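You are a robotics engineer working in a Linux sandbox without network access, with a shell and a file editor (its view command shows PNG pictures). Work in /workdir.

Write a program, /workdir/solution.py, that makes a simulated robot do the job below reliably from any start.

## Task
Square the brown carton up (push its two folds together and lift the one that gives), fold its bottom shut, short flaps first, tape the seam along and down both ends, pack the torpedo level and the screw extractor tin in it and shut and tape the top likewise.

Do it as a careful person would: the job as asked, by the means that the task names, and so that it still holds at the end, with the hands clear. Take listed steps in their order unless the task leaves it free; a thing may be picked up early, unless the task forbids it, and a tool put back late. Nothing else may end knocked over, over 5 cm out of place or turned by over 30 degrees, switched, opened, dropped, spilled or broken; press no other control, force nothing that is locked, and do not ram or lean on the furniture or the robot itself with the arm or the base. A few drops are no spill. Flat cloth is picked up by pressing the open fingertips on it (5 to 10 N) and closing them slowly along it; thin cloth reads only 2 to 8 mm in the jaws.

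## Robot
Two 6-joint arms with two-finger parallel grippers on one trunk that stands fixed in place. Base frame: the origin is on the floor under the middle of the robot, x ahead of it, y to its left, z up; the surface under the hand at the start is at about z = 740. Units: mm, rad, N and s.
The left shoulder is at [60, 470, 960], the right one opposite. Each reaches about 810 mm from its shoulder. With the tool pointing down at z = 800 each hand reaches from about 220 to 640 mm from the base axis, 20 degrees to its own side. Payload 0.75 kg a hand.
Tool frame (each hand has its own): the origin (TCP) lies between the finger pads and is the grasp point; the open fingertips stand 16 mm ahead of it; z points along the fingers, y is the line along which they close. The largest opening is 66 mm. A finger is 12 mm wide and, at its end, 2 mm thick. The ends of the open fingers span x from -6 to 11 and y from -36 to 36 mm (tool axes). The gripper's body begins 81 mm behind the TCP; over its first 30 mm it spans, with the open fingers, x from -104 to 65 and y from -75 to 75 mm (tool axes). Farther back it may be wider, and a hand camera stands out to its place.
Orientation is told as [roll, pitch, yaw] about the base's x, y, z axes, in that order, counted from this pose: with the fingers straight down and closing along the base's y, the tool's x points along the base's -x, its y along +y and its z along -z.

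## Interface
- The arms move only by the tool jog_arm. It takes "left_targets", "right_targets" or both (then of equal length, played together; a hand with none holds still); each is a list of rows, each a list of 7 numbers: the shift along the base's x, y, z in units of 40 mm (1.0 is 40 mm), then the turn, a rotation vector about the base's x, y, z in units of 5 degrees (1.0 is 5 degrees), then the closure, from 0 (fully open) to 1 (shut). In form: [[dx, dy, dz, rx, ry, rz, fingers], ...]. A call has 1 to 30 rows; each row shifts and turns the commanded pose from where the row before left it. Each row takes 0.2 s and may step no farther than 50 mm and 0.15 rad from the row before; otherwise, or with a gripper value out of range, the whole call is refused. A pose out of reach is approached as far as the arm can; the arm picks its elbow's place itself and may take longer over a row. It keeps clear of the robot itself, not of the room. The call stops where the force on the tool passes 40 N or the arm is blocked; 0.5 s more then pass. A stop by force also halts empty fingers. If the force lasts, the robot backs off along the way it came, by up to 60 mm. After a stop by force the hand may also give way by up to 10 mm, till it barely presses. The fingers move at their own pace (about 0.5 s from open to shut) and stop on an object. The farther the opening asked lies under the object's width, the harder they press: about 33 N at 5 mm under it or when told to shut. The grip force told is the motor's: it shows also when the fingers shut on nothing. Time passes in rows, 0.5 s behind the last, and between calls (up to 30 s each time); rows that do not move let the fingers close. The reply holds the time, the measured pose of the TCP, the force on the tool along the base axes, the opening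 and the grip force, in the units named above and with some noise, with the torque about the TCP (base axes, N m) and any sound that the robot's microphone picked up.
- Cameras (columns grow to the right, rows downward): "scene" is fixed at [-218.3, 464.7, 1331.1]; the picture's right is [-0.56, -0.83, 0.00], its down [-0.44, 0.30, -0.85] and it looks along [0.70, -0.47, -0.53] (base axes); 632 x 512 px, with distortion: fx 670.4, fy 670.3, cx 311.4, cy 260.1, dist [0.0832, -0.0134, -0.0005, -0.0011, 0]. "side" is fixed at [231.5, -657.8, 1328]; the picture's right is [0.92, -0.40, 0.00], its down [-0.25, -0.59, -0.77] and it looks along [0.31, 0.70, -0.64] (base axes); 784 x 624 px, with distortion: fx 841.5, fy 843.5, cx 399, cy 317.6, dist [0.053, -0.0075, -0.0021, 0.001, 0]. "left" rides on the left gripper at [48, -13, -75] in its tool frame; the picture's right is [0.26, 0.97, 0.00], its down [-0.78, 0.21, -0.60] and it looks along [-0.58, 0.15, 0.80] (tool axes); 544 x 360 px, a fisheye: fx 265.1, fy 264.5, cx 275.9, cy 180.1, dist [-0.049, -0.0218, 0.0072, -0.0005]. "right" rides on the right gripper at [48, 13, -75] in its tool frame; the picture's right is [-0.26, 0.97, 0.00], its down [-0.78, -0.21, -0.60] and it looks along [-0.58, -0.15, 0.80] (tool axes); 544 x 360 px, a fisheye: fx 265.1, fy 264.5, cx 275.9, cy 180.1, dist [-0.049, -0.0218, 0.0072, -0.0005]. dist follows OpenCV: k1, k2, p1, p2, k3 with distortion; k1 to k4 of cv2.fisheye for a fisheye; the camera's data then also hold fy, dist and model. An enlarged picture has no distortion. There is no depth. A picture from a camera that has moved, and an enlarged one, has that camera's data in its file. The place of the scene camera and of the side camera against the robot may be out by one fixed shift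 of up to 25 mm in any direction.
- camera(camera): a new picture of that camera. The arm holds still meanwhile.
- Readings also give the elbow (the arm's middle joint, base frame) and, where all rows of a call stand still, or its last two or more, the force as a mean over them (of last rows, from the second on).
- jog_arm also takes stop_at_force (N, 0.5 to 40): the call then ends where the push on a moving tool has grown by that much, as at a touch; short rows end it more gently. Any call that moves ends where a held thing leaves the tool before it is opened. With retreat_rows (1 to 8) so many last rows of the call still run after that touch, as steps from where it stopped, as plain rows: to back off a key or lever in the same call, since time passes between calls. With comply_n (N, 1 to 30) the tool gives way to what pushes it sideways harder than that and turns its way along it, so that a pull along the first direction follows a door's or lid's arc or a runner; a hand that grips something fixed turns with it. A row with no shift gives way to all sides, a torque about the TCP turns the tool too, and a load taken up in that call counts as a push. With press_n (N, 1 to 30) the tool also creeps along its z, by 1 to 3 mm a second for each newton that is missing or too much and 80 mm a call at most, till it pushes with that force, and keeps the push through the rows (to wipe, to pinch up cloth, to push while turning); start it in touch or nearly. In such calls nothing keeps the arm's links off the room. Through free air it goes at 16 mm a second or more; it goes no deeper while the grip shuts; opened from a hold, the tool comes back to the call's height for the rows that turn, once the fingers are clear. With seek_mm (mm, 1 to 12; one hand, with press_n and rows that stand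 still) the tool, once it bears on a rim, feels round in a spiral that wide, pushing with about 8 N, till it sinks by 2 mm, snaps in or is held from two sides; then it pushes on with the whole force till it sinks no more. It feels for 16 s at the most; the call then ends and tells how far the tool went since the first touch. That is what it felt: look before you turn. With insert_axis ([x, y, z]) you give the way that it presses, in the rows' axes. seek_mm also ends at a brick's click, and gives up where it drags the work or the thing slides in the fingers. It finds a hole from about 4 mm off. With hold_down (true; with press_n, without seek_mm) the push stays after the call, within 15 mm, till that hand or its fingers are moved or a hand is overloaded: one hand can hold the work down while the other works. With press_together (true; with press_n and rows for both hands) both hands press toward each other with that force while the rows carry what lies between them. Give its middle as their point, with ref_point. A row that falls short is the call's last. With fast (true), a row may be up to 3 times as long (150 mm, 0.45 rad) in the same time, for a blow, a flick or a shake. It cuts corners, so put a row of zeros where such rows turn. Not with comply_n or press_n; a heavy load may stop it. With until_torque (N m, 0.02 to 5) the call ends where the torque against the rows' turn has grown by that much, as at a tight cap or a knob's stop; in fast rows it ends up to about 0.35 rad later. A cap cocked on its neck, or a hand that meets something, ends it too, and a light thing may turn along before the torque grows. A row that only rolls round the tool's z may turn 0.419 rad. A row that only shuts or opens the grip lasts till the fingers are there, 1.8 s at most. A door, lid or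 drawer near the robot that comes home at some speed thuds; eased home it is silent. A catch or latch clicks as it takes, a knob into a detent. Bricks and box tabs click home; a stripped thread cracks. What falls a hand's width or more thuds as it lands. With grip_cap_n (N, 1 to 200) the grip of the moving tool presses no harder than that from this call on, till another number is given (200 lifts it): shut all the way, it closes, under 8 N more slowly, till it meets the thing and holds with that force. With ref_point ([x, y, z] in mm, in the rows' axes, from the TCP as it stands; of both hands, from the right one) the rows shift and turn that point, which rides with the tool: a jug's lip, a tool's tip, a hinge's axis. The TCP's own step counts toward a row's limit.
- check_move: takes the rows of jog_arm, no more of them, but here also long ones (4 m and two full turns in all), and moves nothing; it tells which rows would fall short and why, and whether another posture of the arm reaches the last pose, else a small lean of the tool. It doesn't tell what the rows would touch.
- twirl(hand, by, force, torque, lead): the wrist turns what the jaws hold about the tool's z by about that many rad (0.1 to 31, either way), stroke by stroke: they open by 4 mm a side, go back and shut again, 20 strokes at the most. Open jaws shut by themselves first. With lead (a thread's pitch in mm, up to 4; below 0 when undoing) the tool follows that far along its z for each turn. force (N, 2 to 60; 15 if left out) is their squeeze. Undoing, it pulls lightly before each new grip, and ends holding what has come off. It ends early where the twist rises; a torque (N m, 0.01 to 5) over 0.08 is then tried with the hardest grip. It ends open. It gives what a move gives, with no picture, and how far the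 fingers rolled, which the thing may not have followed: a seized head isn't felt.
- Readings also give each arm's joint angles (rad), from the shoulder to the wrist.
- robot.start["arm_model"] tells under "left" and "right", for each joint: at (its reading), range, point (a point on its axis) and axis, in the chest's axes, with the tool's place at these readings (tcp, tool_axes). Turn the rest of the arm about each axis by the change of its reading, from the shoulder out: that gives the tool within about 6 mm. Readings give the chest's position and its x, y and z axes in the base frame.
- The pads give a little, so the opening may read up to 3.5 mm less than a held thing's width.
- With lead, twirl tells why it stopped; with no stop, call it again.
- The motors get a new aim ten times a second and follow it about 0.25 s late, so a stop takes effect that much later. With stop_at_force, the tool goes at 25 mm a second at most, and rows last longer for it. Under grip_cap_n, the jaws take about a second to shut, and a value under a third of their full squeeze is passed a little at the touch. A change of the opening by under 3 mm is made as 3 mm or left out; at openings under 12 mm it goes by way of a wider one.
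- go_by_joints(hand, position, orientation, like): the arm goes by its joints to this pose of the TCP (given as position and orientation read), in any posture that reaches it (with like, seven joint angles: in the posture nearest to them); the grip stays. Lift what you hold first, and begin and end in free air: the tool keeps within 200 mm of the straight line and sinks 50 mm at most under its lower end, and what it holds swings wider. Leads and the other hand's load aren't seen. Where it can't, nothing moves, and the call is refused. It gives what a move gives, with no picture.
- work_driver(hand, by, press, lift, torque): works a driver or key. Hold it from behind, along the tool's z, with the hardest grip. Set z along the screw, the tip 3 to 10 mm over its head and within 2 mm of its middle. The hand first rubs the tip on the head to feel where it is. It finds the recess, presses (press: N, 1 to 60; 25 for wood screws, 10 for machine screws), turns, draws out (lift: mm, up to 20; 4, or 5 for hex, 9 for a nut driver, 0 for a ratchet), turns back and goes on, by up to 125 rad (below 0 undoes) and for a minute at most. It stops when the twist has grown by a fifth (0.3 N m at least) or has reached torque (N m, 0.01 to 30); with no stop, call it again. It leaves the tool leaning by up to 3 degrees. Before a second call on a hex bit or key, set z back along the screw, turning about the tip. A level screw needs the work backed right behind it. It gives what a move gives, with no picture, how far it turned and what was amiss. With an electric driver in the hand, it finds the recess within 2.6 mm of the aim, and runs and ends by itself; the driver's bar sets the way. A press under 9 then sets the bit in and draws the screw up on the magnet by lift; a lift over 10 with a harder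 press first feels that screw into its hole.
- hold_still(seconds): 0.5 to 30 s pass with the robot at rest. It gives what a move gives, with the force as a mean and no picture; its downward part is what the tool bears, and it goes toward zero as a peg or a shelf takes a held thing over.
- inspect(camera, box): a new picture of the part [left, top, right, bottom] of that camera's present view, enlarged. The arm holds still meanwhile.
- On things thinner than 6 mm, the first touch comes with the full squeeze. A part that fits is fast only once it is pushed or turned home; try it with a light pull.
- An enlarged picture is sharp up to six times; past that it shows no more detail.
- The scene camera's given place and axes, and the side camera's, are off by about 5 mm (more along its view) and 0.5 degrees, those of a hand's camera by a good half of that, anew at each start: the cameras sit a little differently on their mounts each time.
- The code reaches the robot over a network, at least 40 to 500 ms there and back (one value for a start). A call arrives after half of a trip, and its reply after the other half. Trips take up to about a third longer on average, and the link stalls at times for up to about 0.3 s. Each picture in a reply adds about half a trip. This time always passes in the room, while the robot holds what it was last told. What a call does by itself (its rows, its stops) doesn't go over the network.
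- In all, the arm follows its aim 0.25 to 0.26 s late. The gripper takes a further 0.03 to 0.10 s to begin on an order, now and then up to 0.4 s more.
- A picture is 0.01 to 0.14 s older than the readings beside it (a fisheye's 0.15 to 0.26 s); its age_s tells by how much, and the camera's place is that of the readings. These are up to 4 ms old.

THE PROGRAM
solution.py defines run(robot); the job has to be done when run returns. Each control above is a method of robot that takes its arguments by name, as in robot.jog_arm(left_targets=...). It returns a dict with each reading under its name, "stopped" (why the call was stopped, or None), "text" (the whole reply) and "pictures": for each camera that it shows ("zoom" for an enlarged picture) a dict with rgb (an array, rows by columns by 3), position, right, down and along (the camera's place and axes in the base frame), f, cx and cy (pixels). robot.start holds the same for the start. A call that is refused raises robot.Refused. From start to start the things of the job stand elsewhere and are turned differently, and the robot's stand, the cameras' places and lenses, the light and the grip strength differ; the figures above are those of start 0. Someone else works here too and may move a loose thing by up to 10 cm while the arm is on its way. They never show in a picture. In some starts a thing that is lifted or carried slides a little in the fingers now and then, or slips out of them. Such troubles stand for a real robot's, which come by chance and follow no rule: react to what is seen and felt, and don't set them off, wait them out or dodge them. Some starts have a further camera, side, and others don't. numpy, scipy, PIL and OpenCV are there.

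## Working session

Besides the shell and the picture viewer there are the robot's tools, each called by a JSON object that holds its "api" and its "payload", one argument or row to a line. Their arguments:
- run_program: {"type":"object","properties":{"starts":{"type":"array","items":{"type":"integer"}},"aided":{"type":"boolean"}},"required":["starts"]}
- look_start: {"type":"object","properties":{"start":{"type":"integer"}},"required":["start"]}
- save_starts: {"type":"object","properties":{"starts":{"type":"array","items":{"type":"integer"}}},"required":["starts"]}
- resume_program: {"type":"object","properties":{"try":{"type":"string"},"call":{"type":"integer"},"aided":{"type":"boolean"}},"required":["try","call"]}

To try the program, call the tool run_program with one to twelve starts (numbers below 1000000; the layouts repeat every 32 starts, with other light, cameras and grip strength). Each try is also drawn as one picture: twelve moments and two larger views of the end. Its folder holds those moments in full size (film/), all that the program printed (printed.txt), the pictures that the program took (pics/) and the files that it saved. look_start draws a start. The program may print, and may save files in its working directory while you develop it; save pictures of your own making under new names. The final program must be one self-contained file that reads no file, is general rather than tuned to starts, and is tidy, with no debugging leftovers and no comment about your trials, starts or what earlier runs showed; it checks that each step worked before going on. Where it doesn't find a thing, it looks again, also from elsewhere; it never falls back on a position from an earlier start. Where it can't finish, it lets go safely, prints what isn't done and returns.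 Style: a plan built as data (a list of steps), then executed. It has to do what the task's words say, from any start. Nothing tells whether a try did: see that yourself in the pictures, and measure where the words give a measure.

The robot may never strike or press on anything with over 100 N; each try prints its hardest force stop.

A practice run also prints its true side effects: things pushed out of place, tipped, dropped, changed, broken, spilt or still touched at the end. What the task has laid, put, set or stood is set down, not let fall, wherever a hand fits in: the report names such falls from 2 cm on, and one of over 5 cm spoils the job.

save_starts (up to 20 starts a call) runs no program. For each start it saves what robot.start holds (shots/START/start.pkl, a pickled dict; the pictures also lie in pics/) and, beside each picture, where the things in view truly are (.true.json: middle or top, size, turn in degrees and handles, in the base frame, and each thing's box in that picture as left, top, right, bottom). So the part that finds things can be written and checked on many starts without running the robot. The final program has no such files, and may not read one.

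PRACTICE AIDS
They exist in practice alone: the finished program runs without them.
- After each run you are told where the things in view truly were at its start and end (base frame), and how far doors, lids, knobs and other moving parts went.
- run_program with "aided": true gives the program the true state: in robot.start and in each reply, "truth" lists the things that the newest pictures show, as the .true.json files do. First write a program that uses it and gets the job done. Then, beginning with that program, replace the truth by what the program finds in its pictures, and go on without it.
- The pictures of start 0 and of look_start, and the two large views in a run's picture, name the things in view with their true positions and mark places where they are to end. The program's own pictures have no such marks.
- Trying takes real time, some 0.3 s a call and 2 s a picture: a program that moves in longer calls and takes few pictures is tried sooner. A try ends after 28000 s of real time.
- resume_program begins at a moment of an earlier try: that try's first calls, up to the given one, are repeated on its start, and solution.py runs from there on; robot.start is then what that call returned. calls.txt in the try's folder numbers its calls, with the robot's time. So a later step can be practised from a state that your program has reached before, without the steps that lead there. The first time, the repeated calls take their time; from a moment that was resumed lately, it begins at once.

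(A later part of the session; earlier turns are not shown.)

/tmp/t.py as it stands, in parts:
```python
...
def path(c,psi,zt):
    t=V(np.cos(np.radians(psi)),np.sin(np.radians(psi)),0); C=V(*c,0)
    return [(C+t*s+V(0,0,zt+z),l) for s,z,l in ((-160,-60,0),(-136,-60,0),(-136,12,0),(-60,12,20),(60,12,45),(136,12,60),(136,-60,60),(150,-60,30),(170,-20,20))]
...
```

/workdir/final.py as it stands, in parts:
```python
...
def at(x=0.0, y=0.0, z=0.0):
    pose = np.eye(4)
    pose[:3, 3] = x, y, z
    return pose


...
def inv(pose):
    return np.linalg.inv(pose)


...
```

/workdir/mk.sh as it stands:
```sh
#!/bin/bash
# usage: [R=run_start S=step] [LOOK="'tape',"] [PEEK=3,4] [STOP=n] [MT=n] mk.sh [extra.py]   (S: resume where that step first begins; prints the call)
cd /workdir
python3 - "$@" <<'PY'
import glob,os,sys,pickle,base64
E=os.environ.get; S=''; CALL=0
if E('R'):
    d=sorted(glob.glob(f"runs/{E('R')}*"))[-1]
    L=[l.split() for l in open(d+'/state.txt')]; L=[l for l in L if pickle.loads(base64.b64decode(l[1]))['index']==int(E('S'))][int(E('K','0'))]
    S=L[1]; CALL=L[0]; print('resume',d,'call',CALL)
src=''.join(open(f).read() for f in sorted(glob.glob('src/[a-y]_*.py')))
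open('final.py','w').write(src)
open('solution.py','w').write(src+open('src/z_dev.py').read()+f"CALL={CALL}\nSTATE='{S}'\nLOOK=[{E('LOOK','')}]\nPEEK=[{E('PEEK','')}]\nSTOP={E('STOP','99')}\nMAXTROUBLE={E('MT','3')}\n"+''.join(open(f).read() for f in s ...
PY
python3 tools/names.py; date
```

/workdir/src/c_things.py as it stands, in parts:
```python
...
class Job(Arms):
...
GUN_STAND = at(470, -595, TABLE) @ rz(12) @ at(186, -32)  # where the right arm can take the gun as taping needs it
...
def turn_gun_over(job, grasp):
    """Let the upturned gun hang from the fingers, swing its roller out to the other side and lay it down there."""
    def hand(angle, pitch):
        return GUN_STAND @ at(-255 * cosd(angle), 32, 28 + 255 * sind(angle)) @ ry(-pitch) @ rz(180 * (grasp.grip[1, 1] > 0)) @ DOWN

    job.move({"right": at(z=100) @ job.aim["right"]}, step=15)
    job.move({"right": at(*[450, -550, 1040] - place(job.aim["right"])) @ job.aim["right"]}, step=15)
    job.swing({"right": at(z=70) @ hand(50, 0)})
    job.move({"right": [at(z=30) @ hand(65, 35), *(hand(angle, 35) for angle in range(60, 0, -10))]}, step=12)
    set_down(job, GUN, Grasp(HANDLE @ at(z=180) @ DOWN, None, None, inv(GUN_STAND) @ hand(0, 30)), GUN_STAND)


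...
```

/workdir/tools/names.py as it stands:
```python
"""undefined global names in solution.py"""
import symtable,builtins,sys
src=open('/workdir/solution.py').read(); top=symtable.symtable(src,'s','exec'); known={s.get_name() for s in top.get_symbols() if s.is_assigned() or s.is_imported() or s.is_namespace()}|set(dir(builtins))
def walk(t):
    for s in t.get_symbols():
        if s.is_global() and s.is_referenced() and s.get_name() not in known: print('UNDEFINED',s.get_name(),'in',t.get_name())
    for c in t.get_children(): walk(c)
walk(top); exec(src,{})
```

```bash
cd /workdir && cat src/d_carton.py
```

```text
# ---------------------------------------------------------------- squaring

SQUARING = at(400, -85, TABLE)
STANDING = at(400, -20, TABLE)
PACKING = at(385, -5, TABLE)
TAPING = {ON_FLAPS: at(385, -115, TABLE) @ rz(60), ON_BOTTOM: at(402, -115, TABLE) @ rz(60)}
PATCH = at(0, -95, 14) @ DOWN @ TIPS  # the right hand's fingertips on the flat carton


def look_from_above(job):
    job.look(lambda: {"right": at(-20, 0, 200 + WIDTH * cosd(job.skew) / 2) @ job.carton @ PATCH, "left": HOME["left"]})


def lies_ready(job):
    look_from_above(job)
    return close_to(job.carton, SQUARING, 20, 9) or job.skew < 75


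def slide_flat(job):
    """Slide the flat carton, under the fingertips, to where both hands reach its folds."""
    hand, down = "right", {"right": np.array([0, 0, -7.0])}
    if lies_ready(job):
        return
    job.move({hand: at(z=25) @ job.carton @ PATCH})
    job.move({hand: [job.carton @ PATCH] * 3}, step=10, push=down)
    job.move({hand: [blend(job.carton, SQUARING, part) @ PATCH for part in (0.25, 0.5, 0.75, 1)]}, step=10, push=down)
    job.carton = SQUARING
    job.move({hand: at(z=40) @ job.aim[hand]}, step=15)


def square(job):
    """Push the two folds together, lift the one that gives, and bend the walls past square so that they stay."""
    flat, opened = job.carton, 0 if job.skew > 80 else 90 - job.skew

    def stop(y, z):
        """The left hand's shut fingers at the left fold."""
        return flat @ at(0, y, z) @ rx(-45) @ DOWN @ TIPS

    def fold(angle):
        return flat @ at(-22, -110 - WIDTH * cosd(angle) - CARD * sind(angle) ** 2, CARD + WIDTH * sind(angle))

    def behind(angle, press, lean=0, tilt=25):
        """One finger of the right hand stands behind the right fold, the other hovers over the carton."""
        return (fold(angle) @ at(0, press * cosd(angle), -1 - 7 * min(1, angle / 30) - press * sind(angle) / 2)
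                @ rx(lean * max(0, 1 - angle / 50)) @ ry(-tilt) @ rz(-45) @ DOWN @ at(-9.7, 33) @ TIPS)

    def on_top(angle):
        return fold(angle) @ at(46, 47, CARD) @ ry(3) @ rz(-45) @ DOWN @ at(-9.7, -33) @ TIPS

    def apart():
        return norm(carry(job.pose("left"), [0, 0, 16]) - carry(job.pose("right"), [9.7, -33, 16]))

    def gives(lean, press):
        """Whether the folds come nearer as the right one is lifted; if not, the carton only tilts and is laid down again."""
        above = {"left": stop(145, 50), "right": at(z=50) @ behind(opened, -30, lean)}
        job.swing(above, grip={"left": 1, "right": 0})
        job.settle(above)
        job.move({"left": stop(145, -2), "right": behind(opened, -30, lean)}, step=12, touch=True)
        floor = carry(inv(flat) @ job.pose("left"), [0, 0, 16])[2] - 4
        job.move({"left": [stop(130, floor)] * 2, "right": [behind(opened, depth, lean) for depth in (-15, press - 3)]}, step=6, touch=True)
        before, lifts = apart(), [(opened + 1, press), (opened + 5, press), (opened + 10, press), (opened + 20, 16), (opened + 30, 15)]
        if opened < 30:
            job.move({"right": [behind(angle, depth, lean) for angle, depth in lifts]}, step=10, touch=True)
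            print("  APART %.1f %.1f" % (before, apart() - before))
            if apart() > before - 7:
                job.move({"right": [behind(angle, 8, lean) for angle, _ in lifts[::-1]] + [behind(opened, -30, lean)]}, step=10)
                return False
        job.move({"right": [behind(angle, 12, lean) for angle in np.linspace(opened + 30 * (opened < 30), 95, 14)[1:]]}, step=10, touch=True)
        return True

    require(gives(-2, 21) or gives(0, 24) or gives(-5, 24), "the right fold does not give")
    job.skew = 0
    job.move({"right": [behind(96, 0, tilt=13)]}, step=6, push={"right": np.array([0, 0, -11.0])})
    job.move({"right": on_top(98)}, step=6, push={"right": np.array([0, 0, -11.0])})
    job.move({"left": [stop(150, 20), stop(230, 130), stop(280, 230)]}, step=15)
    job.move({"right": [on_top(angle) for angle in range(100, 136, 5)]}, step=10, push={"right": np.array([0, 0, -6.0])})
    job.move({"right": [on_top(angle) for angle in range(130, 89, -5)] + [at(z=40) @ on_top(90)]}, step=12)


# ---------------------------------------------------------------- turning and short flaps


def fork(hand, frame, x, z, dip, depth, roll=0, width=66):
    """A hand at its end of the carton: the lower fingertip lies at x and z on the end wall, `depth` inside it.

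    At the turned carton the wrist slews back toward the shoulder as far as the arm's reach needs it."""
    side = SIDE[hand]
    for slew in range(0, 61, 4):
        pose = frame @ at(x, side * (123.5 - depth), z) @ rz(-slew) @ ry(roll) @ rx(side * (dip - 90)) @ DOWN @ at(y=-side * width / 2) @ TIPS
        if stretch(hand, pose) < REACH - 8:
            break
    return pose


def forks(*stop):
    return {hand: fork(hand, *stop) for hand in HANDS}


def pads(frame, dip, depth):
    """Both fingertips of each hand side by side on its end wall."""
    return {hand: frame @ at(0, SIDE[hand] * (123.5 - depth)) @ rx(SIDE[hand] * (dip - 90)) @ rz(90 * SIDE[hand]) @ DOWN @ at(-2) @ TIPS
            for hand in HANDS}


def through(*pairs):
    """The two hands' paths through these pairs of poses."""
    return {hand: [pair[hand] for pair in pairs] for hand in HANDS}


def squeeze(frame, force=14):
    return {hand: -SIDE[hand] * force * frame[:3, 1] for hand in HANDS}


def clamped(job):
    """Whether the hands squeeze and the carton holds them apart."""
    aimed, apart = (norm(place(poses("left")) - place(poses("right"))) for poses in (job.aim.get, job.pose))
    return job.push["left"].any() and abs(apart - aimed) < 14


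def clamp(job, frame, targets, force=14):
    job.move(targets, step=8, touch=True)
    job.press(squeeze(frame, force))
    require(clamped(job), "the carton is not between the hands")


def look_from_sides(job):
    job.look(lambda: forks(job.carton, 0, 215, 35, -90))


def look_from_ends(job):
    job.look(lambda: forks(job.rim(), 0, 80, 66, -25))


def is_square(job):
    look_from_sides(job)
    return abs(job.skew) < 20


def stand(job):
    """Clamp the lying carton by its end walls and stand it up, with its bottom flaps on top."""
    if job.height != LYING:
        return
    require(is_square(job), "the carton is not square")
    lying, upright = job.carton @ at(0, -WIDTH / 2 * sind(job.skew), 88), STANDING @ at(z=136) @ ry(90)
    high = [at(z=925 - frame[2, 3]) @ frame for frame in (lying, upright)]
    job.move(forks(lying, -30, 0, 0, -25))
    job.settle(forks(lying, -30, 0, 0, -25))
    clamp(job, lying, forks(lying, -30, 0, 0, 2))
    job.move(forks(high[0], -30, 0, 0, 2), step=15, push=squeeze(lying))
    job.move(through(*[forks(blend(*high, part), -30, 0, 0, 2) for part in np.linspace(0, 1, 16)[1:]]), push=squeeze(STANDING))
    job.carton, job.height, job.skew, job.flaps = STANDING, ON_FLAPS, 0, UP
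    job.move(forks(upright, -30, 0, 0, 2), step=10, push=squeeze(STANDING))
    job.move(through(*[forks(job.rim(), 0, -17, -10, 2, roll) for roll in range(90, -1, -15)]), push=squeeze(STANDING))


def stands(job):
    if not clamped(job):
        look_from_sides(job)
    return job.height == ON_FLAPS


def short_flaps(job):
    """Lever both short flaps in with the upper fingers and crease them, the right one most, so that they stay down."""
    if not clamped(job):
        look_from_sides(job)
        job.move(through(forks(job.rim(), 0, 20, 15, -50), forks(job.rim(), 0, -17, 0, -25)))
        job.settle(forks(job.rim(), 0, -17, 0, -25))
        clamp(job, job.carton, forks(job.rim(), 0, -17, 0, 2))
    rim = job.rim()

    def deep(depth):
        return {"left": fork("left", rim, 0, -55, 68, depth) @ rz(-20), "right": fork("right", rim, 0, -48, 78, depth, width=25) @ rz(20)}

    job.move(through(*[forks(rim, 0, -17, dip, 2) for dip in range(0, 67, 11)]), push=squeeze(rim))
    job.flaps = SHORT_DOWN
    job.move(through(*[forks(rim, 0, -17, 66, -10)] * 3), step=8)
    job.move(deep(-7), step=8, touch=True)
    job.move(deep(3), step=5, touch=True)
    with suppress(Trouble):  # the robot ends this call when the creased flap slips out of the pinch
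        job.fingers("right", 25, touch=True)
    job.fingers("right", 66, touch=True)
    job.move(deep(-7), step=5, touch=True)
    job.move(through(forks(rim, 0, -14, 66, -8), forks(rim, 0, 30, 66, -14)), step=10)


def short_flaps_down(job):
    look_from_ends(job)
    return min(job.flaps[1], job.flaps[3]) > 40


def swivel(job, goal):
    """Clamp the end walls and slide the carton to the goal."""
    if stands_at(job, goal):
        return
    start, end = job.rim(), goal @ at(z=job.height)
    job.move(through(forks(start, 0, 30, 66, -14), forks(start, 0, -14, 66, -12)), step=12)
    clamp(job, start, forks(start, 0, -14, 66, 2), 12)
    for parts in np.linspace(0, 1, 13)[1:].reshape(3, 4):
        frames = [blend(start, end, part) for part in parts]
        job.move(through(*[forks(frame, 0, -11, 66, 2) for frame in frames]), step=15, push=squeeze(frames[-1], 12))
        job.carton = frames[-1] @ at(z=-job.height)
    job.move(through(*[forks(end, 0, -14, 66, 2)] * 2), push=squeeze(end, 12))
    job.move(forks(end, 0, -14, 66, -10), step=6)
    job.move(forks(end, 0, 56, 75, -20), step=12)


def stands_at(job, goal):
    look_from_ends(job)
    return close_to(job.carton, goal, 22, 8)


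def turn_over(job):
    """Lift the carton by its end walls and set it down on its taped bottom."""
    if job.height == ON_BOTTOM:
        return
    job.move(forks(job.rim(), 0, 40, 66, -80))
    job.move(pads(job.carton @ at(z=170), 15, -70), rest=1)
    require(job.see_carton(job.views()), "the carton is not to be seen")
    start, end = job.carton @ at(z=120), PACKING @ at(z=69) @ ry(-180)
    job.move(pads(start, 8, -20), step=15)
    job.settle(pads(start, 8, -20))
    clamp(job, start, pads(start, 8, 0))
    job.move(pads(at(z=52) @ start, 3, 0), step=12, push=squeeze(start))
    frames = [blend(job.carton, PACKING, part) @ at(z=172 - 45 * max(0, 2 * part - 1) ** 2) @ ry(-180 * part) for part in np.linspace(0, 1, 31)]
    job.move(through(*[pads(frame, 0, 0) for frame in frames[1:]]), push=squeeze(PACKING))
    job.carton, job.height, job.flaps = PACKING, ON_BOTTOM, UP
    job.move(through(pads(at(z=25) @ end, -8, 0), pads(at(z=-3) @ end, -12, 0)), step=8, push=squeeze(PACKING))
    job.move(through(pads(end, -12, -10), pads(end, -12, -15)), step=6)
    job.move(through(pads(at(z=30) @ end, -25, -40), pads(at(z=145) @ end, -35, -80)))


def stands_open(job):
    look_from_sides(job)
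    return job.height == ON_BOTTOM and np.abs(job.flaps).max() < 20


# ---------------------------------------------------------------- packing


def over_floor(job, side, y, z, cant=0, tilt=0):
    """The left hand in or over the carton: its body only just fits between the long flaps, so the fingers cant aside."""
    return job.carton @ at(0, y, z + 96) @ ry(-side * cant) @ at(z=-96) @ rx(-tilt) @ rz(-90) @ DOWN


def pack(job, thing, side):
    """Set a thing on the carton's floor, along the near (-1) or the far (1) wall."""
    hand = "left"
    if packed(job, thing, side):
        return
    job.move({hand: over_floor(job, side, 200, 240, 0, 6)})
    take_from_above(job, thing)
    width = job.width(hand)
    job.move({hand: at(z=210) @ job.aim[hand]}, step=20)
    job.swing({hand: over_floor(job, side, 12, 238, 0, 6)})
    job.move({hand: over_floor(job, side, 12, 140, 8, 3)}, step=15)
    job.settle({hand: over_floor(job, side, 12, 140, 8, 3)})
    job.move({hand: [over_floor(job, side, 16, z, cant) for z, cant in ((80, 12), (50, 16), (27 + width / 7, 16))]}, step=10)
    release(job, hand, room=10)
    job.move({hand: [over_floor(job, side, 16, 80, 12), over_floor(job, side, 16, 140, 8, 3), over_floor(job, side, 16, 225, 0, 6)]}, step=15)


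def packed(job, thing, side):
    job.look(lambda: {"left": over_floor(job, side, 60, 240, 0, 6), "right": fork("right", job.carton, 0, 215, 35, -90)})
    view = job.view("left")
    floor = np.array(list(product(np.arange(-80, 81, CELL), np.arange(-116, 117, CELL), [20])))
    area = (view.sample(view.mask(thing.colour), view.pixels(carry(job.carton, floor)), 0.0) > 0).sum() * CELL ** 2
    return area > 0.25 * thing.mark[0] * thing.mark[1]
```

```bash
cd /workdir && cat src/e_tape.py src/f_plan.py src/z_dev.py
```

```text
# ---------------------------------------------------------------- long flaps


def reach_in(job, hand, x, y, z, dip=50, slew=0):
    """A hand that points in from its end of the carton, its fingers closing across the seam."""
    side = SIDE[hand]
    return job.rim() @ at(x, y, z) @ rz(slew) @ rx(side * (dip - 90)) @ rz(-90 * side) @ DOWN @ TIPS


def downward(force):
    return np.array([0.0, 0.0, -force])


def long_flaps(job):
    """The left hand holds its short flap down and backs the carton while the right one folds the near flap;
    then it folds the far flap and stays on both, a fingertip on each side of the seam."""
    def left(x, y, z, dip=50):
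        return reach_in(job, "left", x, y, z, dip)

    def near(angle, radius=62, y=45):
        x, z = -85 + radius * sind(angle) - 5 * cosd(angle), 4 + radius * cosd(angle) + 9 * sind(angle) ** 4
        return reach_in(job, "right", x, y, z + 4 * sind(angle) * cosd(angle), slew=-15)

    def far(angle, radius=58):
        return left(52 - radius * sind(angle) + 3 * cosd(angle), 62, 4 + radius * cosd(angle) + 4 * sind(angle))

    job.look(lambda: {"left": left(40, 190, 110), "right": at(z=70) @ near(-25, 62, -150)})
    if job.flaps[2] > 30:
        job.move({"left": left(0, 70, 100)})
        job.move({"left": left(0, 62, 13)}, step=8, touch=True)
        job.press({"left": downward(17)})
        job.flaps = SHUT
        return
    ready = {"left": left(72, 170, 80, 35), "right": at(z=70) @ near(-25)}
    job.move(ready, grip={"left": 0, "right": 1})
    job.settle(ready)
    job.move({"left": [left(72, 125, 45, 35), left(72, 92, 12, 35), left(58, 88, -6, 35)]}, step=10, touch=True)
    job.move({"right": [near(-25), near(0), near(15), near(30), near(45), near(60, 60, 32), near(75, 55, 18), near(90, 45, 5)]}, step=10, touch=True)
    job.press({"right": downward(11)})
    job.flaps = (50, 90, 0, 74)
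    job.move({"left": [left(66, 75, 15, 40), *(far(angle) for angle in (-12, 0, 15, 30, 45, 60)), far(75, 55), left(0, 62, 13)]}, step=10, touch=True)
    job.press({"left": downward(17)})
    job.flaps = SHUT
    job.move({"right": [at(z=40) @ near(90, 45, 5), at(z=100) @ near(90, 45, -140)]}, step=15, grip={"right": 0}, rest=1)


def long_flaps_down(job):
    return job.see_carton(job.views()) and min(job.flaps) > 70 and carry(job.pose("left"), [0, 0, 16])[2] < job.rim()[2, 3] + 25


# ---------------------------------------------------------------- tape

UPRIGHT = np.array([[0, 0, -1, 0], [0, -1, 0, 0], [-1, 0, 0, 0], [0, 0, 0, 1.0]])  # the gun on the seam, in the carton's axes


def on_handle(tilt):
    """The right hand in the gun's frame, reaching along the handle toward the roller."""
    return HANDLE @ ry(-tilt) @ rz(180) @ DOWN


def for_taping(thing, seen):
    grip = at(z=29) @ on_handle(36)
    ready = seen.form.roll == 0 and close_to(seen.pose, GUN_STAND, 35, 10)
    return Grasp(at(z=75) @ grip, at(z=30) @ grip, grip, grip) if ready else None


def fetch_gun(job):
    if for_taping(GUN, job.things[GUN.name]) is None:
        shift_gun(job, GUN_STAND)
    job.load["right"] = Load(GUN, GUN_STAND @ take(job, GUN, for_taping).grip)
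    job.move({"right": at(z=75) @ job.aim["right"]}, step=12)


def holds_gun(job):
    return job.holds("right")


def gun_in_hand(job):
    """The right hand's pose in the gun's frame, as the left camera sees it: the gun sags and slides in the fingers."""
    view, hand = job.view("left"), job.pose("right")

    def held(values):
        return at(*values[:3]) @ on_handle(values[3])

    fits = [fit([view], lambda values: carry(hand @ inv(held(values)), TAPE_SHAPE), [0, 0, 0, tilt], [5, 2, 6, 6], ORANGE) for tilt in (50, 43, 36)]
    fits = [found for found in fits if found.share > 0.5 and abs(found.values[0]) < 12]
    return held(max(fits, key=merit).values) if fits else on_handle(46)


def tape(job):
    """Stick the tape's end on the right end wall, roll it up, along the seam and down the left end wall, and cut it."""
    hand, top, held = "right", job.rim() @ at(z=6), on_handle(50)
    track = (2, 10, -6)[job.tapings[job.height] % 3]  # a further strip runs a little to one side
    job.tapings[job.height] += 1

    def gun(y, z, lean, x=0):
        """The hand's pose for a place of the roller; the farther over the gun leans, the more it sags off the seam."""
        return top @ at(track + max(0, lean) / 4 + x, y, z) @ rx(-lean) @ UPRIGHT @ held

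    def roll(stops, along=0, up=0, step=8):
        job.move({hand: [gun(*stop) for stop in stops]}, step=step, touch=True, push={hand: top[:3, :3] @ [0, along, up]})

    def aside(x, y, z):
        return top @ at(x, y, z) @ ry(50) @ rz(180) @ DOWN @ TIPS

    job.travel(hand, gun(-165, 45, 5), high=True)
    require(job.holds(hand), "the tape gun slipped out of the fingers")
    held = gun_in_hand(job)
    job.point[hand] = place(inv(held))
    job.move({hand: [gun(-165, 10, 0), gun(-160, -52, -5)]}, step=15)
    job.move({hand: gun(-150, -52, -5)}, step=6)
    job.heard.clear()
    roll([(-135, -52, -5)] * 3, 16, step=5)
    roll([(-135, -10, -5)], 16, 3, step=5)
    roll([(-135, 30, -5)], 13, 3, step=5)
    job.move({hand: gun(-104, 26, -5)}, step=5)
    roll([(-104, 12, -5)] * 2, 0, -15, step=5)
    roll([(-90, 12, -5), (0, 12, -10)], 3, -15)
    job.move({"left": [at(z=30) @ job.aim["left"], at(*top[:3, :3] @ [20, 60, 60]) @ job.aim["left"]]})
    job.swing({"left": aside(90, 50, 50)})
    job.move({"left": [aside(66, 40, 18), aside(62, 40, 6)]}, step=8, touch=True)
    job.press({"left": downward(15)})
    roll([(60, 12, 0), (100, 12, 30), (115, 12, 57), (126, 12, 57)], 3, -15)
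    job.move({hand: [gun(134, 14, 57), gun(152, 12, 57)]}, step=5)
    job.move({hand: gun(150, -4, 58)}, step=6)
    roll([(135, -4, 58, 2)] * 3, -11, step=5)
    roll([(135, -46, 58, 9)], -11, -3, step=5)
    roll([(135, -50, 45, 9), (137, -50, 33, 9)], -7)
    job.move({hand: [gun(165, -50, 35), gun(180, 45, 30), gun(195, 70, 30)]}, step=15)
    job.point[hand] = np.zeros(3)
    job.move({"left": at(z=60) @ job.aim["left"]}, step=15)
    job.swing({"left": HOME["left"]})


def tape_cut(job):
    return job.heard["rip"] > 0 and job.heard["snap"] > 0


def lay_gun_down(job, goal):
    if job.load["right"]:
        put_back(job, "right")
    else:
        shift_gun(job, goal)


def tape_shows(view, rim, strip):
    """For each y and z on the carton's middle line, whether it is richer in colour than the card beside it, or glossy."""
    def colours(xs):
        pixels = view.pixels(carry(rim, [[(x, y, z) for x in xs] for y, z in strip]))
        return np.stack([view.sample(view.rgb[..., k], pixels, 0.0) + 0.01 for k in (0, 2)])

    red, blue = np.median(colours((-10, -5, 5, 10)), axis=2)
    beside = colours((-42, -36, 36, 42))
    card_red, card_blue = beside[:, np.arange(len(strip)), beside[0].argmax(axis=1)]
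    return (red > 0.5 * card_red) & ((card_blue / card_red - blue / red > 0.12) | (red + blue > 1.25 * (card_red + card_blue)))


def over_ends(job):
    return {"left": reach_in(job, "left", 0, 150, 80, 80), "right": reach_in(job, "right", -40, -140, 60, 85)}


def look_down_ends(job):
    for hand, pose in over_ends(job).items():
        job.travel(hand, pose, grip={hand: 0})
    job.move({hand: reach_in(job, hand, 0, SIDE[hand] * 150, 20, 85) for hand in HANDS}, rest=1)


def taped(job):
    """Whether tape shows all along the seam and down both end walls."""
    views = job.views()
    job.move(over_ends(job))
    require(job.see_carton(views), "the carton is not to be seen")
    seam = np.any([tape_shows(view, job.rim(), [(y, 6) for y in range(-110, 111, 20)]) for view in views], axis=0)
    ends = [tape_shows(view, job.rim(), [(SIDE[view.hand] * 123.7, z) for z in (-7, -24, -42)]) for view in views]
    return seam.all() and np.all(ends)


# ---------------------------------------------------------------- the plan


def let_go(job):
    """Set down what the hands hold and bring them clear, whatever stops them on the way."""
    job.point = {hand: np.zeros(3) for hand in HANDS}
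    for hand in HANDS:
        if job.load[hand] and not job.holds(hand):
            name = job.load[hand].thing.name
            pose, form = job.things[name]
            job.things[name] = Sighting(at(*(place(job.pose(hand)) - place(job.load[hand].taken_at))[:2]) @ pose, form)
            job.load[hand] = None
    with suppress(Trouble):
        job.move({hand: at(z=15) @ job.pose(hand) @ at(z=-30) for hand in HANDS}, step=10,
                 grip={hand: 0 for hand in HANDS if not job.load[hand]})
    for hand in HANDS:
        with suppress(Trouble):
            job.rise(hand, max(1020, job.aim[hand][2, 3] + 110 * job.holds(hand)))
    for hand in HANDS:
        with suppress(Trouble):
            put_back(job, hand)
        with suppress(Trouble):
            job.travel(hand, HOME[hand])


def hands_clear(job):
    return not any(job.load.values()) and all(job.pose(hand)[2, 3] > 1000 for hand in HANDS)


# do(job, *arguments) acts and worked(job, *arguments) checks; after a failure the job goes on `back` steps earlier.
Step = namedtuple("Step", "what do worked arguments back", defaults=((), 0))


def shut_and_tape(end, height):
    return [
        Step(f"fold the {end}'s short flaps", short_flaps, short_flaps_down),
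        Step(f"turn the carton to tape its {end}", swivel, stands_at, (TAPING[height],)),
        Step(f"fold the {end}'s long flaps", long_flaps, long_flaps_down),
        Step(f"take the tape gun for the {end}", fetch_gun, holds_gun, back=2),
        Step(f"tape the {end}", tape, tape_cut, back=3),
        Step(f"lay the tape gun down after the {end}", lay_gun_down, gun_lies, (GUN_STAND,)),
        Step(f"look the {end}'s tape over", look_down_ends, taped, back=5),
    ]


PLAN = [
    Step("find the things", survey, all_found),
    Step("slide the tape gun to its stand", shift_gun, gun_lies, (GUN_STAND,)),
    Step("put the tin aside", park, parked, (TIN,)),
    Step("put the level aside", park, parked, (LEVEL,)),
    Step("slide the flat carton into reach", slide_flat, lies_ready),
    Step("square the carton up", square, is_square, back=1),
    Step("stand the carton bottom up", stand, stands),
    *shut_and_tape("bottom", ON_FLAPS),
    Step("turn the carton back", swivel, stands_at, (PACKING,)),
    Step("turn the carton over", turn_over, stands_open),
    Step("pack the tin", pack, packed, (TIN, -1)),
    Step("pack the level", pack, packed, (LEVEL, 1)),
    *shut_and_tape("top", ON_BOTTOM),
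    Step("put the tape gun back in its place", shift_gun, gun_lies, (None,)),
    Step("bring the hands clear", let_go, hands_clear),
]
TRIES = 4  # for each step


def execute(job, index=0):
    failures = Counter()
    while index < len(PLAN):
        step = PLAN[index]
        try:
            step.do(job, *step.arguments)
            require(step.worked(job, *step.arguments), "the check shows that it has not worked")
            index += 1
        except Trouble as trouble:
            print(f"Trouble in the step '{step.what}': {trouble}")
            let_go(job)
            failures[index] += 1
            if failures[index] == TRIES:
                print("Not done:", "; ".join(step.what for step in PLAN[index:]))
                return
            index -= step.back
    print("The carton is packed and taped shut.")


def run(robot):
    execute(Job(robot))


# ================= dev only
import builtins, time, pickle, base64, sys, traceback
from scipy.optimize import least_squares
np.set_printoptions(precision=2, suppress=True, linewidth=200)
def print(*a,**k):
    with open('log.txt','a') as f: builtins.print(*a,**k,file=f)
def I(v): return '('+' '.join('%d'%round(x) for x in v)+')'
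STEPFUNS={f.__name__ for s in PLAN for f in (s.do,s.worked)}|{'take','bring','put_back','release','clamp','gun_in_hand','set_down','tip_gun_over','turn_gun_over'}
def where():
    f=sys._getframe(2); o=[]
    while f:
        if f.f_code.co_name in STEPFUNS: o.append('%s:%d'%(f.f_code.co_name,f.f_lineno-f.f_code.co_firstlineno))
        f=f.f_back
    return '/'.join(o[::-1])
def flat_truth(T):
    L=[(n,q) for n,q in (('front bottom flap',(-93.5,0)),('front top flap',(93.5,0)),('back bottom flap',(-93.5,-169.9)),('back top flap',(93.5,-169.9)),('brown carton',(0,0)),('back wall',(0,-169.9)),('left wall',(0,35.1)),('right wall',(0,-205)),('left top flap',(89.8,35.1)),('left bottom flap',(-89.8,35.1)),('right top flap',(89.8,-205)),('right bottom flap',(-89.8,-205))) if n in T]
    P=np.array([T[n]['centre'][:2] for n,q in L]); Q=np.array([q for n,q in L])
    return least_squares(lambda p:(Q@rz(p[2])[:2,:2].T+p[:2]-P).ravel(),[400,-100,0]).x
THINGS={T.name:T for T in (LEVEL,TIN,GUN)}
KEEP=('aim','lead','push','grip','point','errors','carton','height','skew','flaps','gun_place','mem','index','cams','heard','tapings')
class Proxy:
    def __init__(s,r): s.r=r; s.start=r.start; s.Refused=r.Refused; s.calls=CALL
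    def jog_arm(s,**k): s.calls+=1; return s.r.jog_arm(**k)
    def camera(s,**k): s.calls+=1; s.last=s.r.camera(**k); return s.last
class Dev(Job):
    def __init__(s,robot):
        super().__init__(Proxy(robot)); s.t0=time.time(); s.T={}; s.ALL={}; s.mem=np.eye(4); s.index=0; s.warn={}; s.cams=list(robot.start.get('pictures',[])); s.aided='truth' in robot.start; s.last=None; s.troubles=0
        if STATE: s.restore(pickle.loads(base64.b64decode(STATE)))
    def restore(s,d):
        s.__dict__.update(d); s.things={n:t and Sighting(t[0],THINGS[n].forms[t[1]]) for n,t in s.things.items()}; s.load={h:l and Load(THINGS[l[0]],l[1]) for h,l in s.load.items()}
    def state(s):
        d={k:v for k,v in s.__dict__.items() if k in KEEP}
        d['things']={n:t and (t.pose,[i for i,f in enumerate(THINGS[n].forms) if f is t.form][0]) for n,t in s.things.items()}; d['load']={h:l and (l.thing.name,l.taken_at) for h,l in s.load.items()}
        return d
    def dump(s):
        with open('state.txt','a') as f: f.write('%d %s\n'%(s.robot.calls,base64.b64encode(pickle.dumps(s.state())).decode()))
    def rows(s,h,beats):
        Q=np.array([joints_for(h,p,s.joints(h)[4]) for p in [s.aim[h]]+[b[0] for b in beats]]); far=max(stretch(h,b[0]) for b in beats)-REACH
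        if far>2: s.warn[h+' beyond']=round(far)
        q=min(Q,key=slack)
        if slack(q)<0.03: s.warn[h+' limit']=I(np.degrees(q))
        if np.abs(np.diff(Q,axis=0)).max()>0.5: s.warn[h+' jump']=I(np.degrees(Q[0]))+I(np.degrees(Q[-1]))
        return super().rows(h,beats)
    def move(s,paths,**kw):
        w=where()
        try: super().move(paths,**kw)
        finally:
            o='m %s #%d'%(w,s.robot.calls)
            for h,p in paths.items():
                d,r=between(p[-1] if isinstance(p,list) else p,s.pose(h))
                o+=' | %s%s e%s%s F%s w%.0f'%(h[0],I(place(s.pose(h))),I(d),I(np.degrees(r)) if norm(r)>0.05 else '',I(s.reply[h+'_force']),s.width(h))
            ex=[l for l in s.reply['text'].split('\n') if l and not l.startswith(('time_s','left_','right_','chest','left joints','right joints','stops so far'))]
            print(o+''.join(' TEXT '+l[:110] for l in ex)+(' WARN %s'%s.warn if s.warn else '')); s.warn={}
        if s.aided and any(n in w for n in LOOK): s.outside()
    def truth(s,r): s.T={t['name'].replace('brown carton ','').replace('red ',''):t for t in r.get('truth',[])}; s.ALL.update(s.T)
    def outside(s,c='side'):
        r=s.robot.camera(camera=c if c in s.cams else 'scene'); s.truth(r); s.st()
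    def view(s,h):
        v=super().view(h); s.truth(s.robot.last)
        with open('views.pkl','ab') as f: pickle.dump(dict(call=s.robot.calls,where=where(),hand=h,pic={k:x for k,x in s.robot.last['pictures'][h].items() if k!='rgb'},joints=v.joints,state=s.state(),T=s.T,poses={k:s.pose(k) for k in HANDS}),f)
        return v
    def true_carton(s):
        T=s.T
        if s.height==LYING:
            if s.skew>80 and 'back wall' in T: p=flat_truth(T); return s.mem@at(*p[:2],TABLE)@rz(p[2])
            if 'brown carton' in T: c=T['brown carton']; return s.mem@at(*c['centre'][:2],TABLE)@rz(c['yaw']+90)
        elif 'left wall' in T and 'right wall' in T:
            l=np.array(T['left wall']['centre']); r=np.array(T['right wall']['centre']); d=(l-r)*np.sign((l-r)@s.carton[:3,1])
            return s.mem@at(*((l+r)/2)[:2],TABLE)@rz(np.degrees(np.arctan2(-d[0],d[1])))
    def true_gun(s):
        g=s.T.get('tape gun')
        if not g or not s.load['right']: return None
        c=carry(s.mem,g['centre']); d=carry(s.mem,g['handles'][0])-c; N=s.pose('right')@inv(on_handle(50))
        def pose(r): P=turn(r)@N; P[:3,3]=c-P[:3,:3]@[-141.5,50.5,0]; return P
        def res(r): P=pose(r); return [*(P[:3,:3]@[-93.9,-17.7,0]-d),np.degrees(np.arccos(P[2,2]))-g['tilt'],*(r*5)]
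        return pose(least_squares(res,np.zeros(3)).x)
    def st(s):
        T=s.T
        if not T or s.carton is None: return
        P=s.true_carton(); w=T.get('left wall') or T.get('right wall'); c=T.get('brown carton')
        o='   true '+('%s %.0f'%(I(place(P)[:2]),heading(P)) if P is not None else '?')+(' z%d tilt %d'%(c['centre'][2],c['tilt']) if c else '')+' wall %s'%(w and round(w['now']))
        for e in ('bottom','top'): o+=' %s '%e+' '.join('%d'%round(T[f'{n} {e} flap']['now']) if f'{n} {e} flap' in T else '?' for n in ('left','right','front','back'))
        G=s.true_gun()
        if G is not None and G[2,3]>800:
            D=inv(s.pose('right')@inv(on_handle(50)))@G; Q=inv((s.carton if P is None else P)@at(z=s.height+6))@G
            o+=' | inhand %s%s roller %s lean %.0f side %.0f steer %.0f'%(I(place(D)),I(np.degrees(between(np.eye(4),D)[1])),I(place(Q)),np.degrees(np.arctan2(-Q[1,0],-Q[2,0])),np.degrees(np.arcsin(-Q[2,2])),np.degrees(np.arcsin(Q[1,2])))
        print(o+' #%d'%s.robot.calls)
    def see_carton(s,views):
        FITS.clear(); ok=super().see_carton(views); f=max(FITS,key=merit)
        print('  see %s %s share %.2f %s n %d%s'%(where(),I(f.values),f.share,f.shares,f.count,' RUMMAGED %.2f'%FITS[0].share if len(FITS)>1 else '')); s.st(); return ok
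FITS=[]; _fit=fit; _find=find; _refine=refine; _inhand=gun_in_hand; JOB=None
def fit(*a,**k):
    f=_fit(*a,**k); FITS.append(f)
    if len(f.values)>20: print('  cal %s share %.2f min %.2f'%(f.values[:3],f.share,f.shares.min()))
    return f
def versus(thing,got):
    t=JOB.T.get(thing.name)
    if got is None or t is None: return 'found %s in view %s'%(got is not None,t is not None)
    D=inv(JOB.mem@at(*t['centre'][:2],TABLE)@rz(t['yaw'])@(at(141.5,-50.5) if thing is GUN else at()))@got.pose
    return 'err %s %.1f tilt %s'%(I(place(D)[:2]),wrap(heading(D),180),t['tilt'])
def find(views,thing):
    if len(views)>2 and JOB.ALL: p=flat_truth(JOB.ALL); JOB.mem=JOB.carton@inv(at(*p[:2],TABLE)@rz(p[2])); JOB.T=JOB.ALL
    FITS.clear(); got=_find(views,thing)
    print('  find',thing.name[-5:],got and '%s %.0f w%d'%(I(place(got.pose)[:2]),heading(got.pose),got.form.width),['%.2f/%d'%(f.share,f.count) for f in FITS],versus(thing,got)); return got
def refine(views,thing,rough):
    got,f=_refine(views,thing,rough)
    if sys._getframe(1).f_code.co_name=='take': print('  again',thing.name[-5:],I(f.values),'%.2f/%d'%(f.share,f.count),versus(thing,got))
    return got,f
def gun_in_hand(job):
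    FITS.clear(); held=_inhand(job); f=max(FITS,key=merit); D=on_handle(50)@inv(held)
    print('  gun %s %.2f/%d -> inhand %s%s'%(I(f.values),f.share,f.count,I(place(D)),I(np.degrees(between(np.eye(4),D)[1])))); job.st(); return held
_shows=tape_shows
def tape_shows(view,rim,strip):
    r=_shows(view,rim,strip); print('  tape',view.hand,''.join('#' if x else '.' for x in r)); return r
class Halt(BaseException): pass
def traced(i,step):
    def do(job,*a):
        job.index=i; job.dump()
        if i>=STOP: raise Halt
        print('STEP %d %s t=%.0f/%.0f'%(i,step.what,job.reply['time_s'],time.time()-job.t0)); return watch(step.do,job,a)
    def worked(job,*a):
        ok=watch(step.worked,job,a)
        if not ok: job.troubles+=1; print('CHECK FAILED')
        if job.aided and (not ok or i in PEEK): job.outside()
        if job.troubles>MAXTROUBLE: raise Halt
        return ok
    def watch(f,job,a):
        try: return f(job,*a)
        except Trouble as e:
            job.troubles+=1; print('TROUBLE',str(e)[:120]); job.outside()
            if job.troubles>MAXTROUBLE: raise Halt
            raise
    return step._replace(do=do,worked=worked)
def run(robot):
    global JOB
    JOB=Dev(robot); PLAN[:]=[traced(i,s) for i,s in enumerate(PLAN)]
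    try: execute(JOB,JOB.index)
    except Halt: print('HALT')
    except Exception: print('CRASH',traceback.format_exc()[-900:])
    print('END t=%.0f/%.0f troubles %d'%(JOB.reply['time_s'],time.time()-JOB.t0,JOB.troubles))
```

```bash
cd /workdir && python3 - <<'E'
import sys; sys.path.insert(0,'tools'); from sub import sub
sub('c_things.py',"None, None, inv(GUN_STAND) @ hand(0, 30)), GUN_STAND)","None, None, at(z=8) @ inv(GUN_STAND) @ hand(0, 30)), GUN_STAND)")
E
MT=5 ./mk.sh; ls runs | sort -V | awk -F_ '{print $2}' | sort -V | uniq -c | awk '{printf "%s:%s ",$2,$1}'; nproc; df -h /workdir | tail -1
```

```text
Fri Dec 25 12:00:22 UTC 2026
start0:7 start1:2 start2:1 start3:3 start4:2 start5:6 start6:1 start7:1 start8:1 start9:1 start10:4 start11:5 start12:2 start14:4 start16:1 start19:54 start23:4 start24:5 start25:5 start26:3 start27:6 start28:1 start51:1 2
/dev/vda        252G  4.9G   77G   6% /
```

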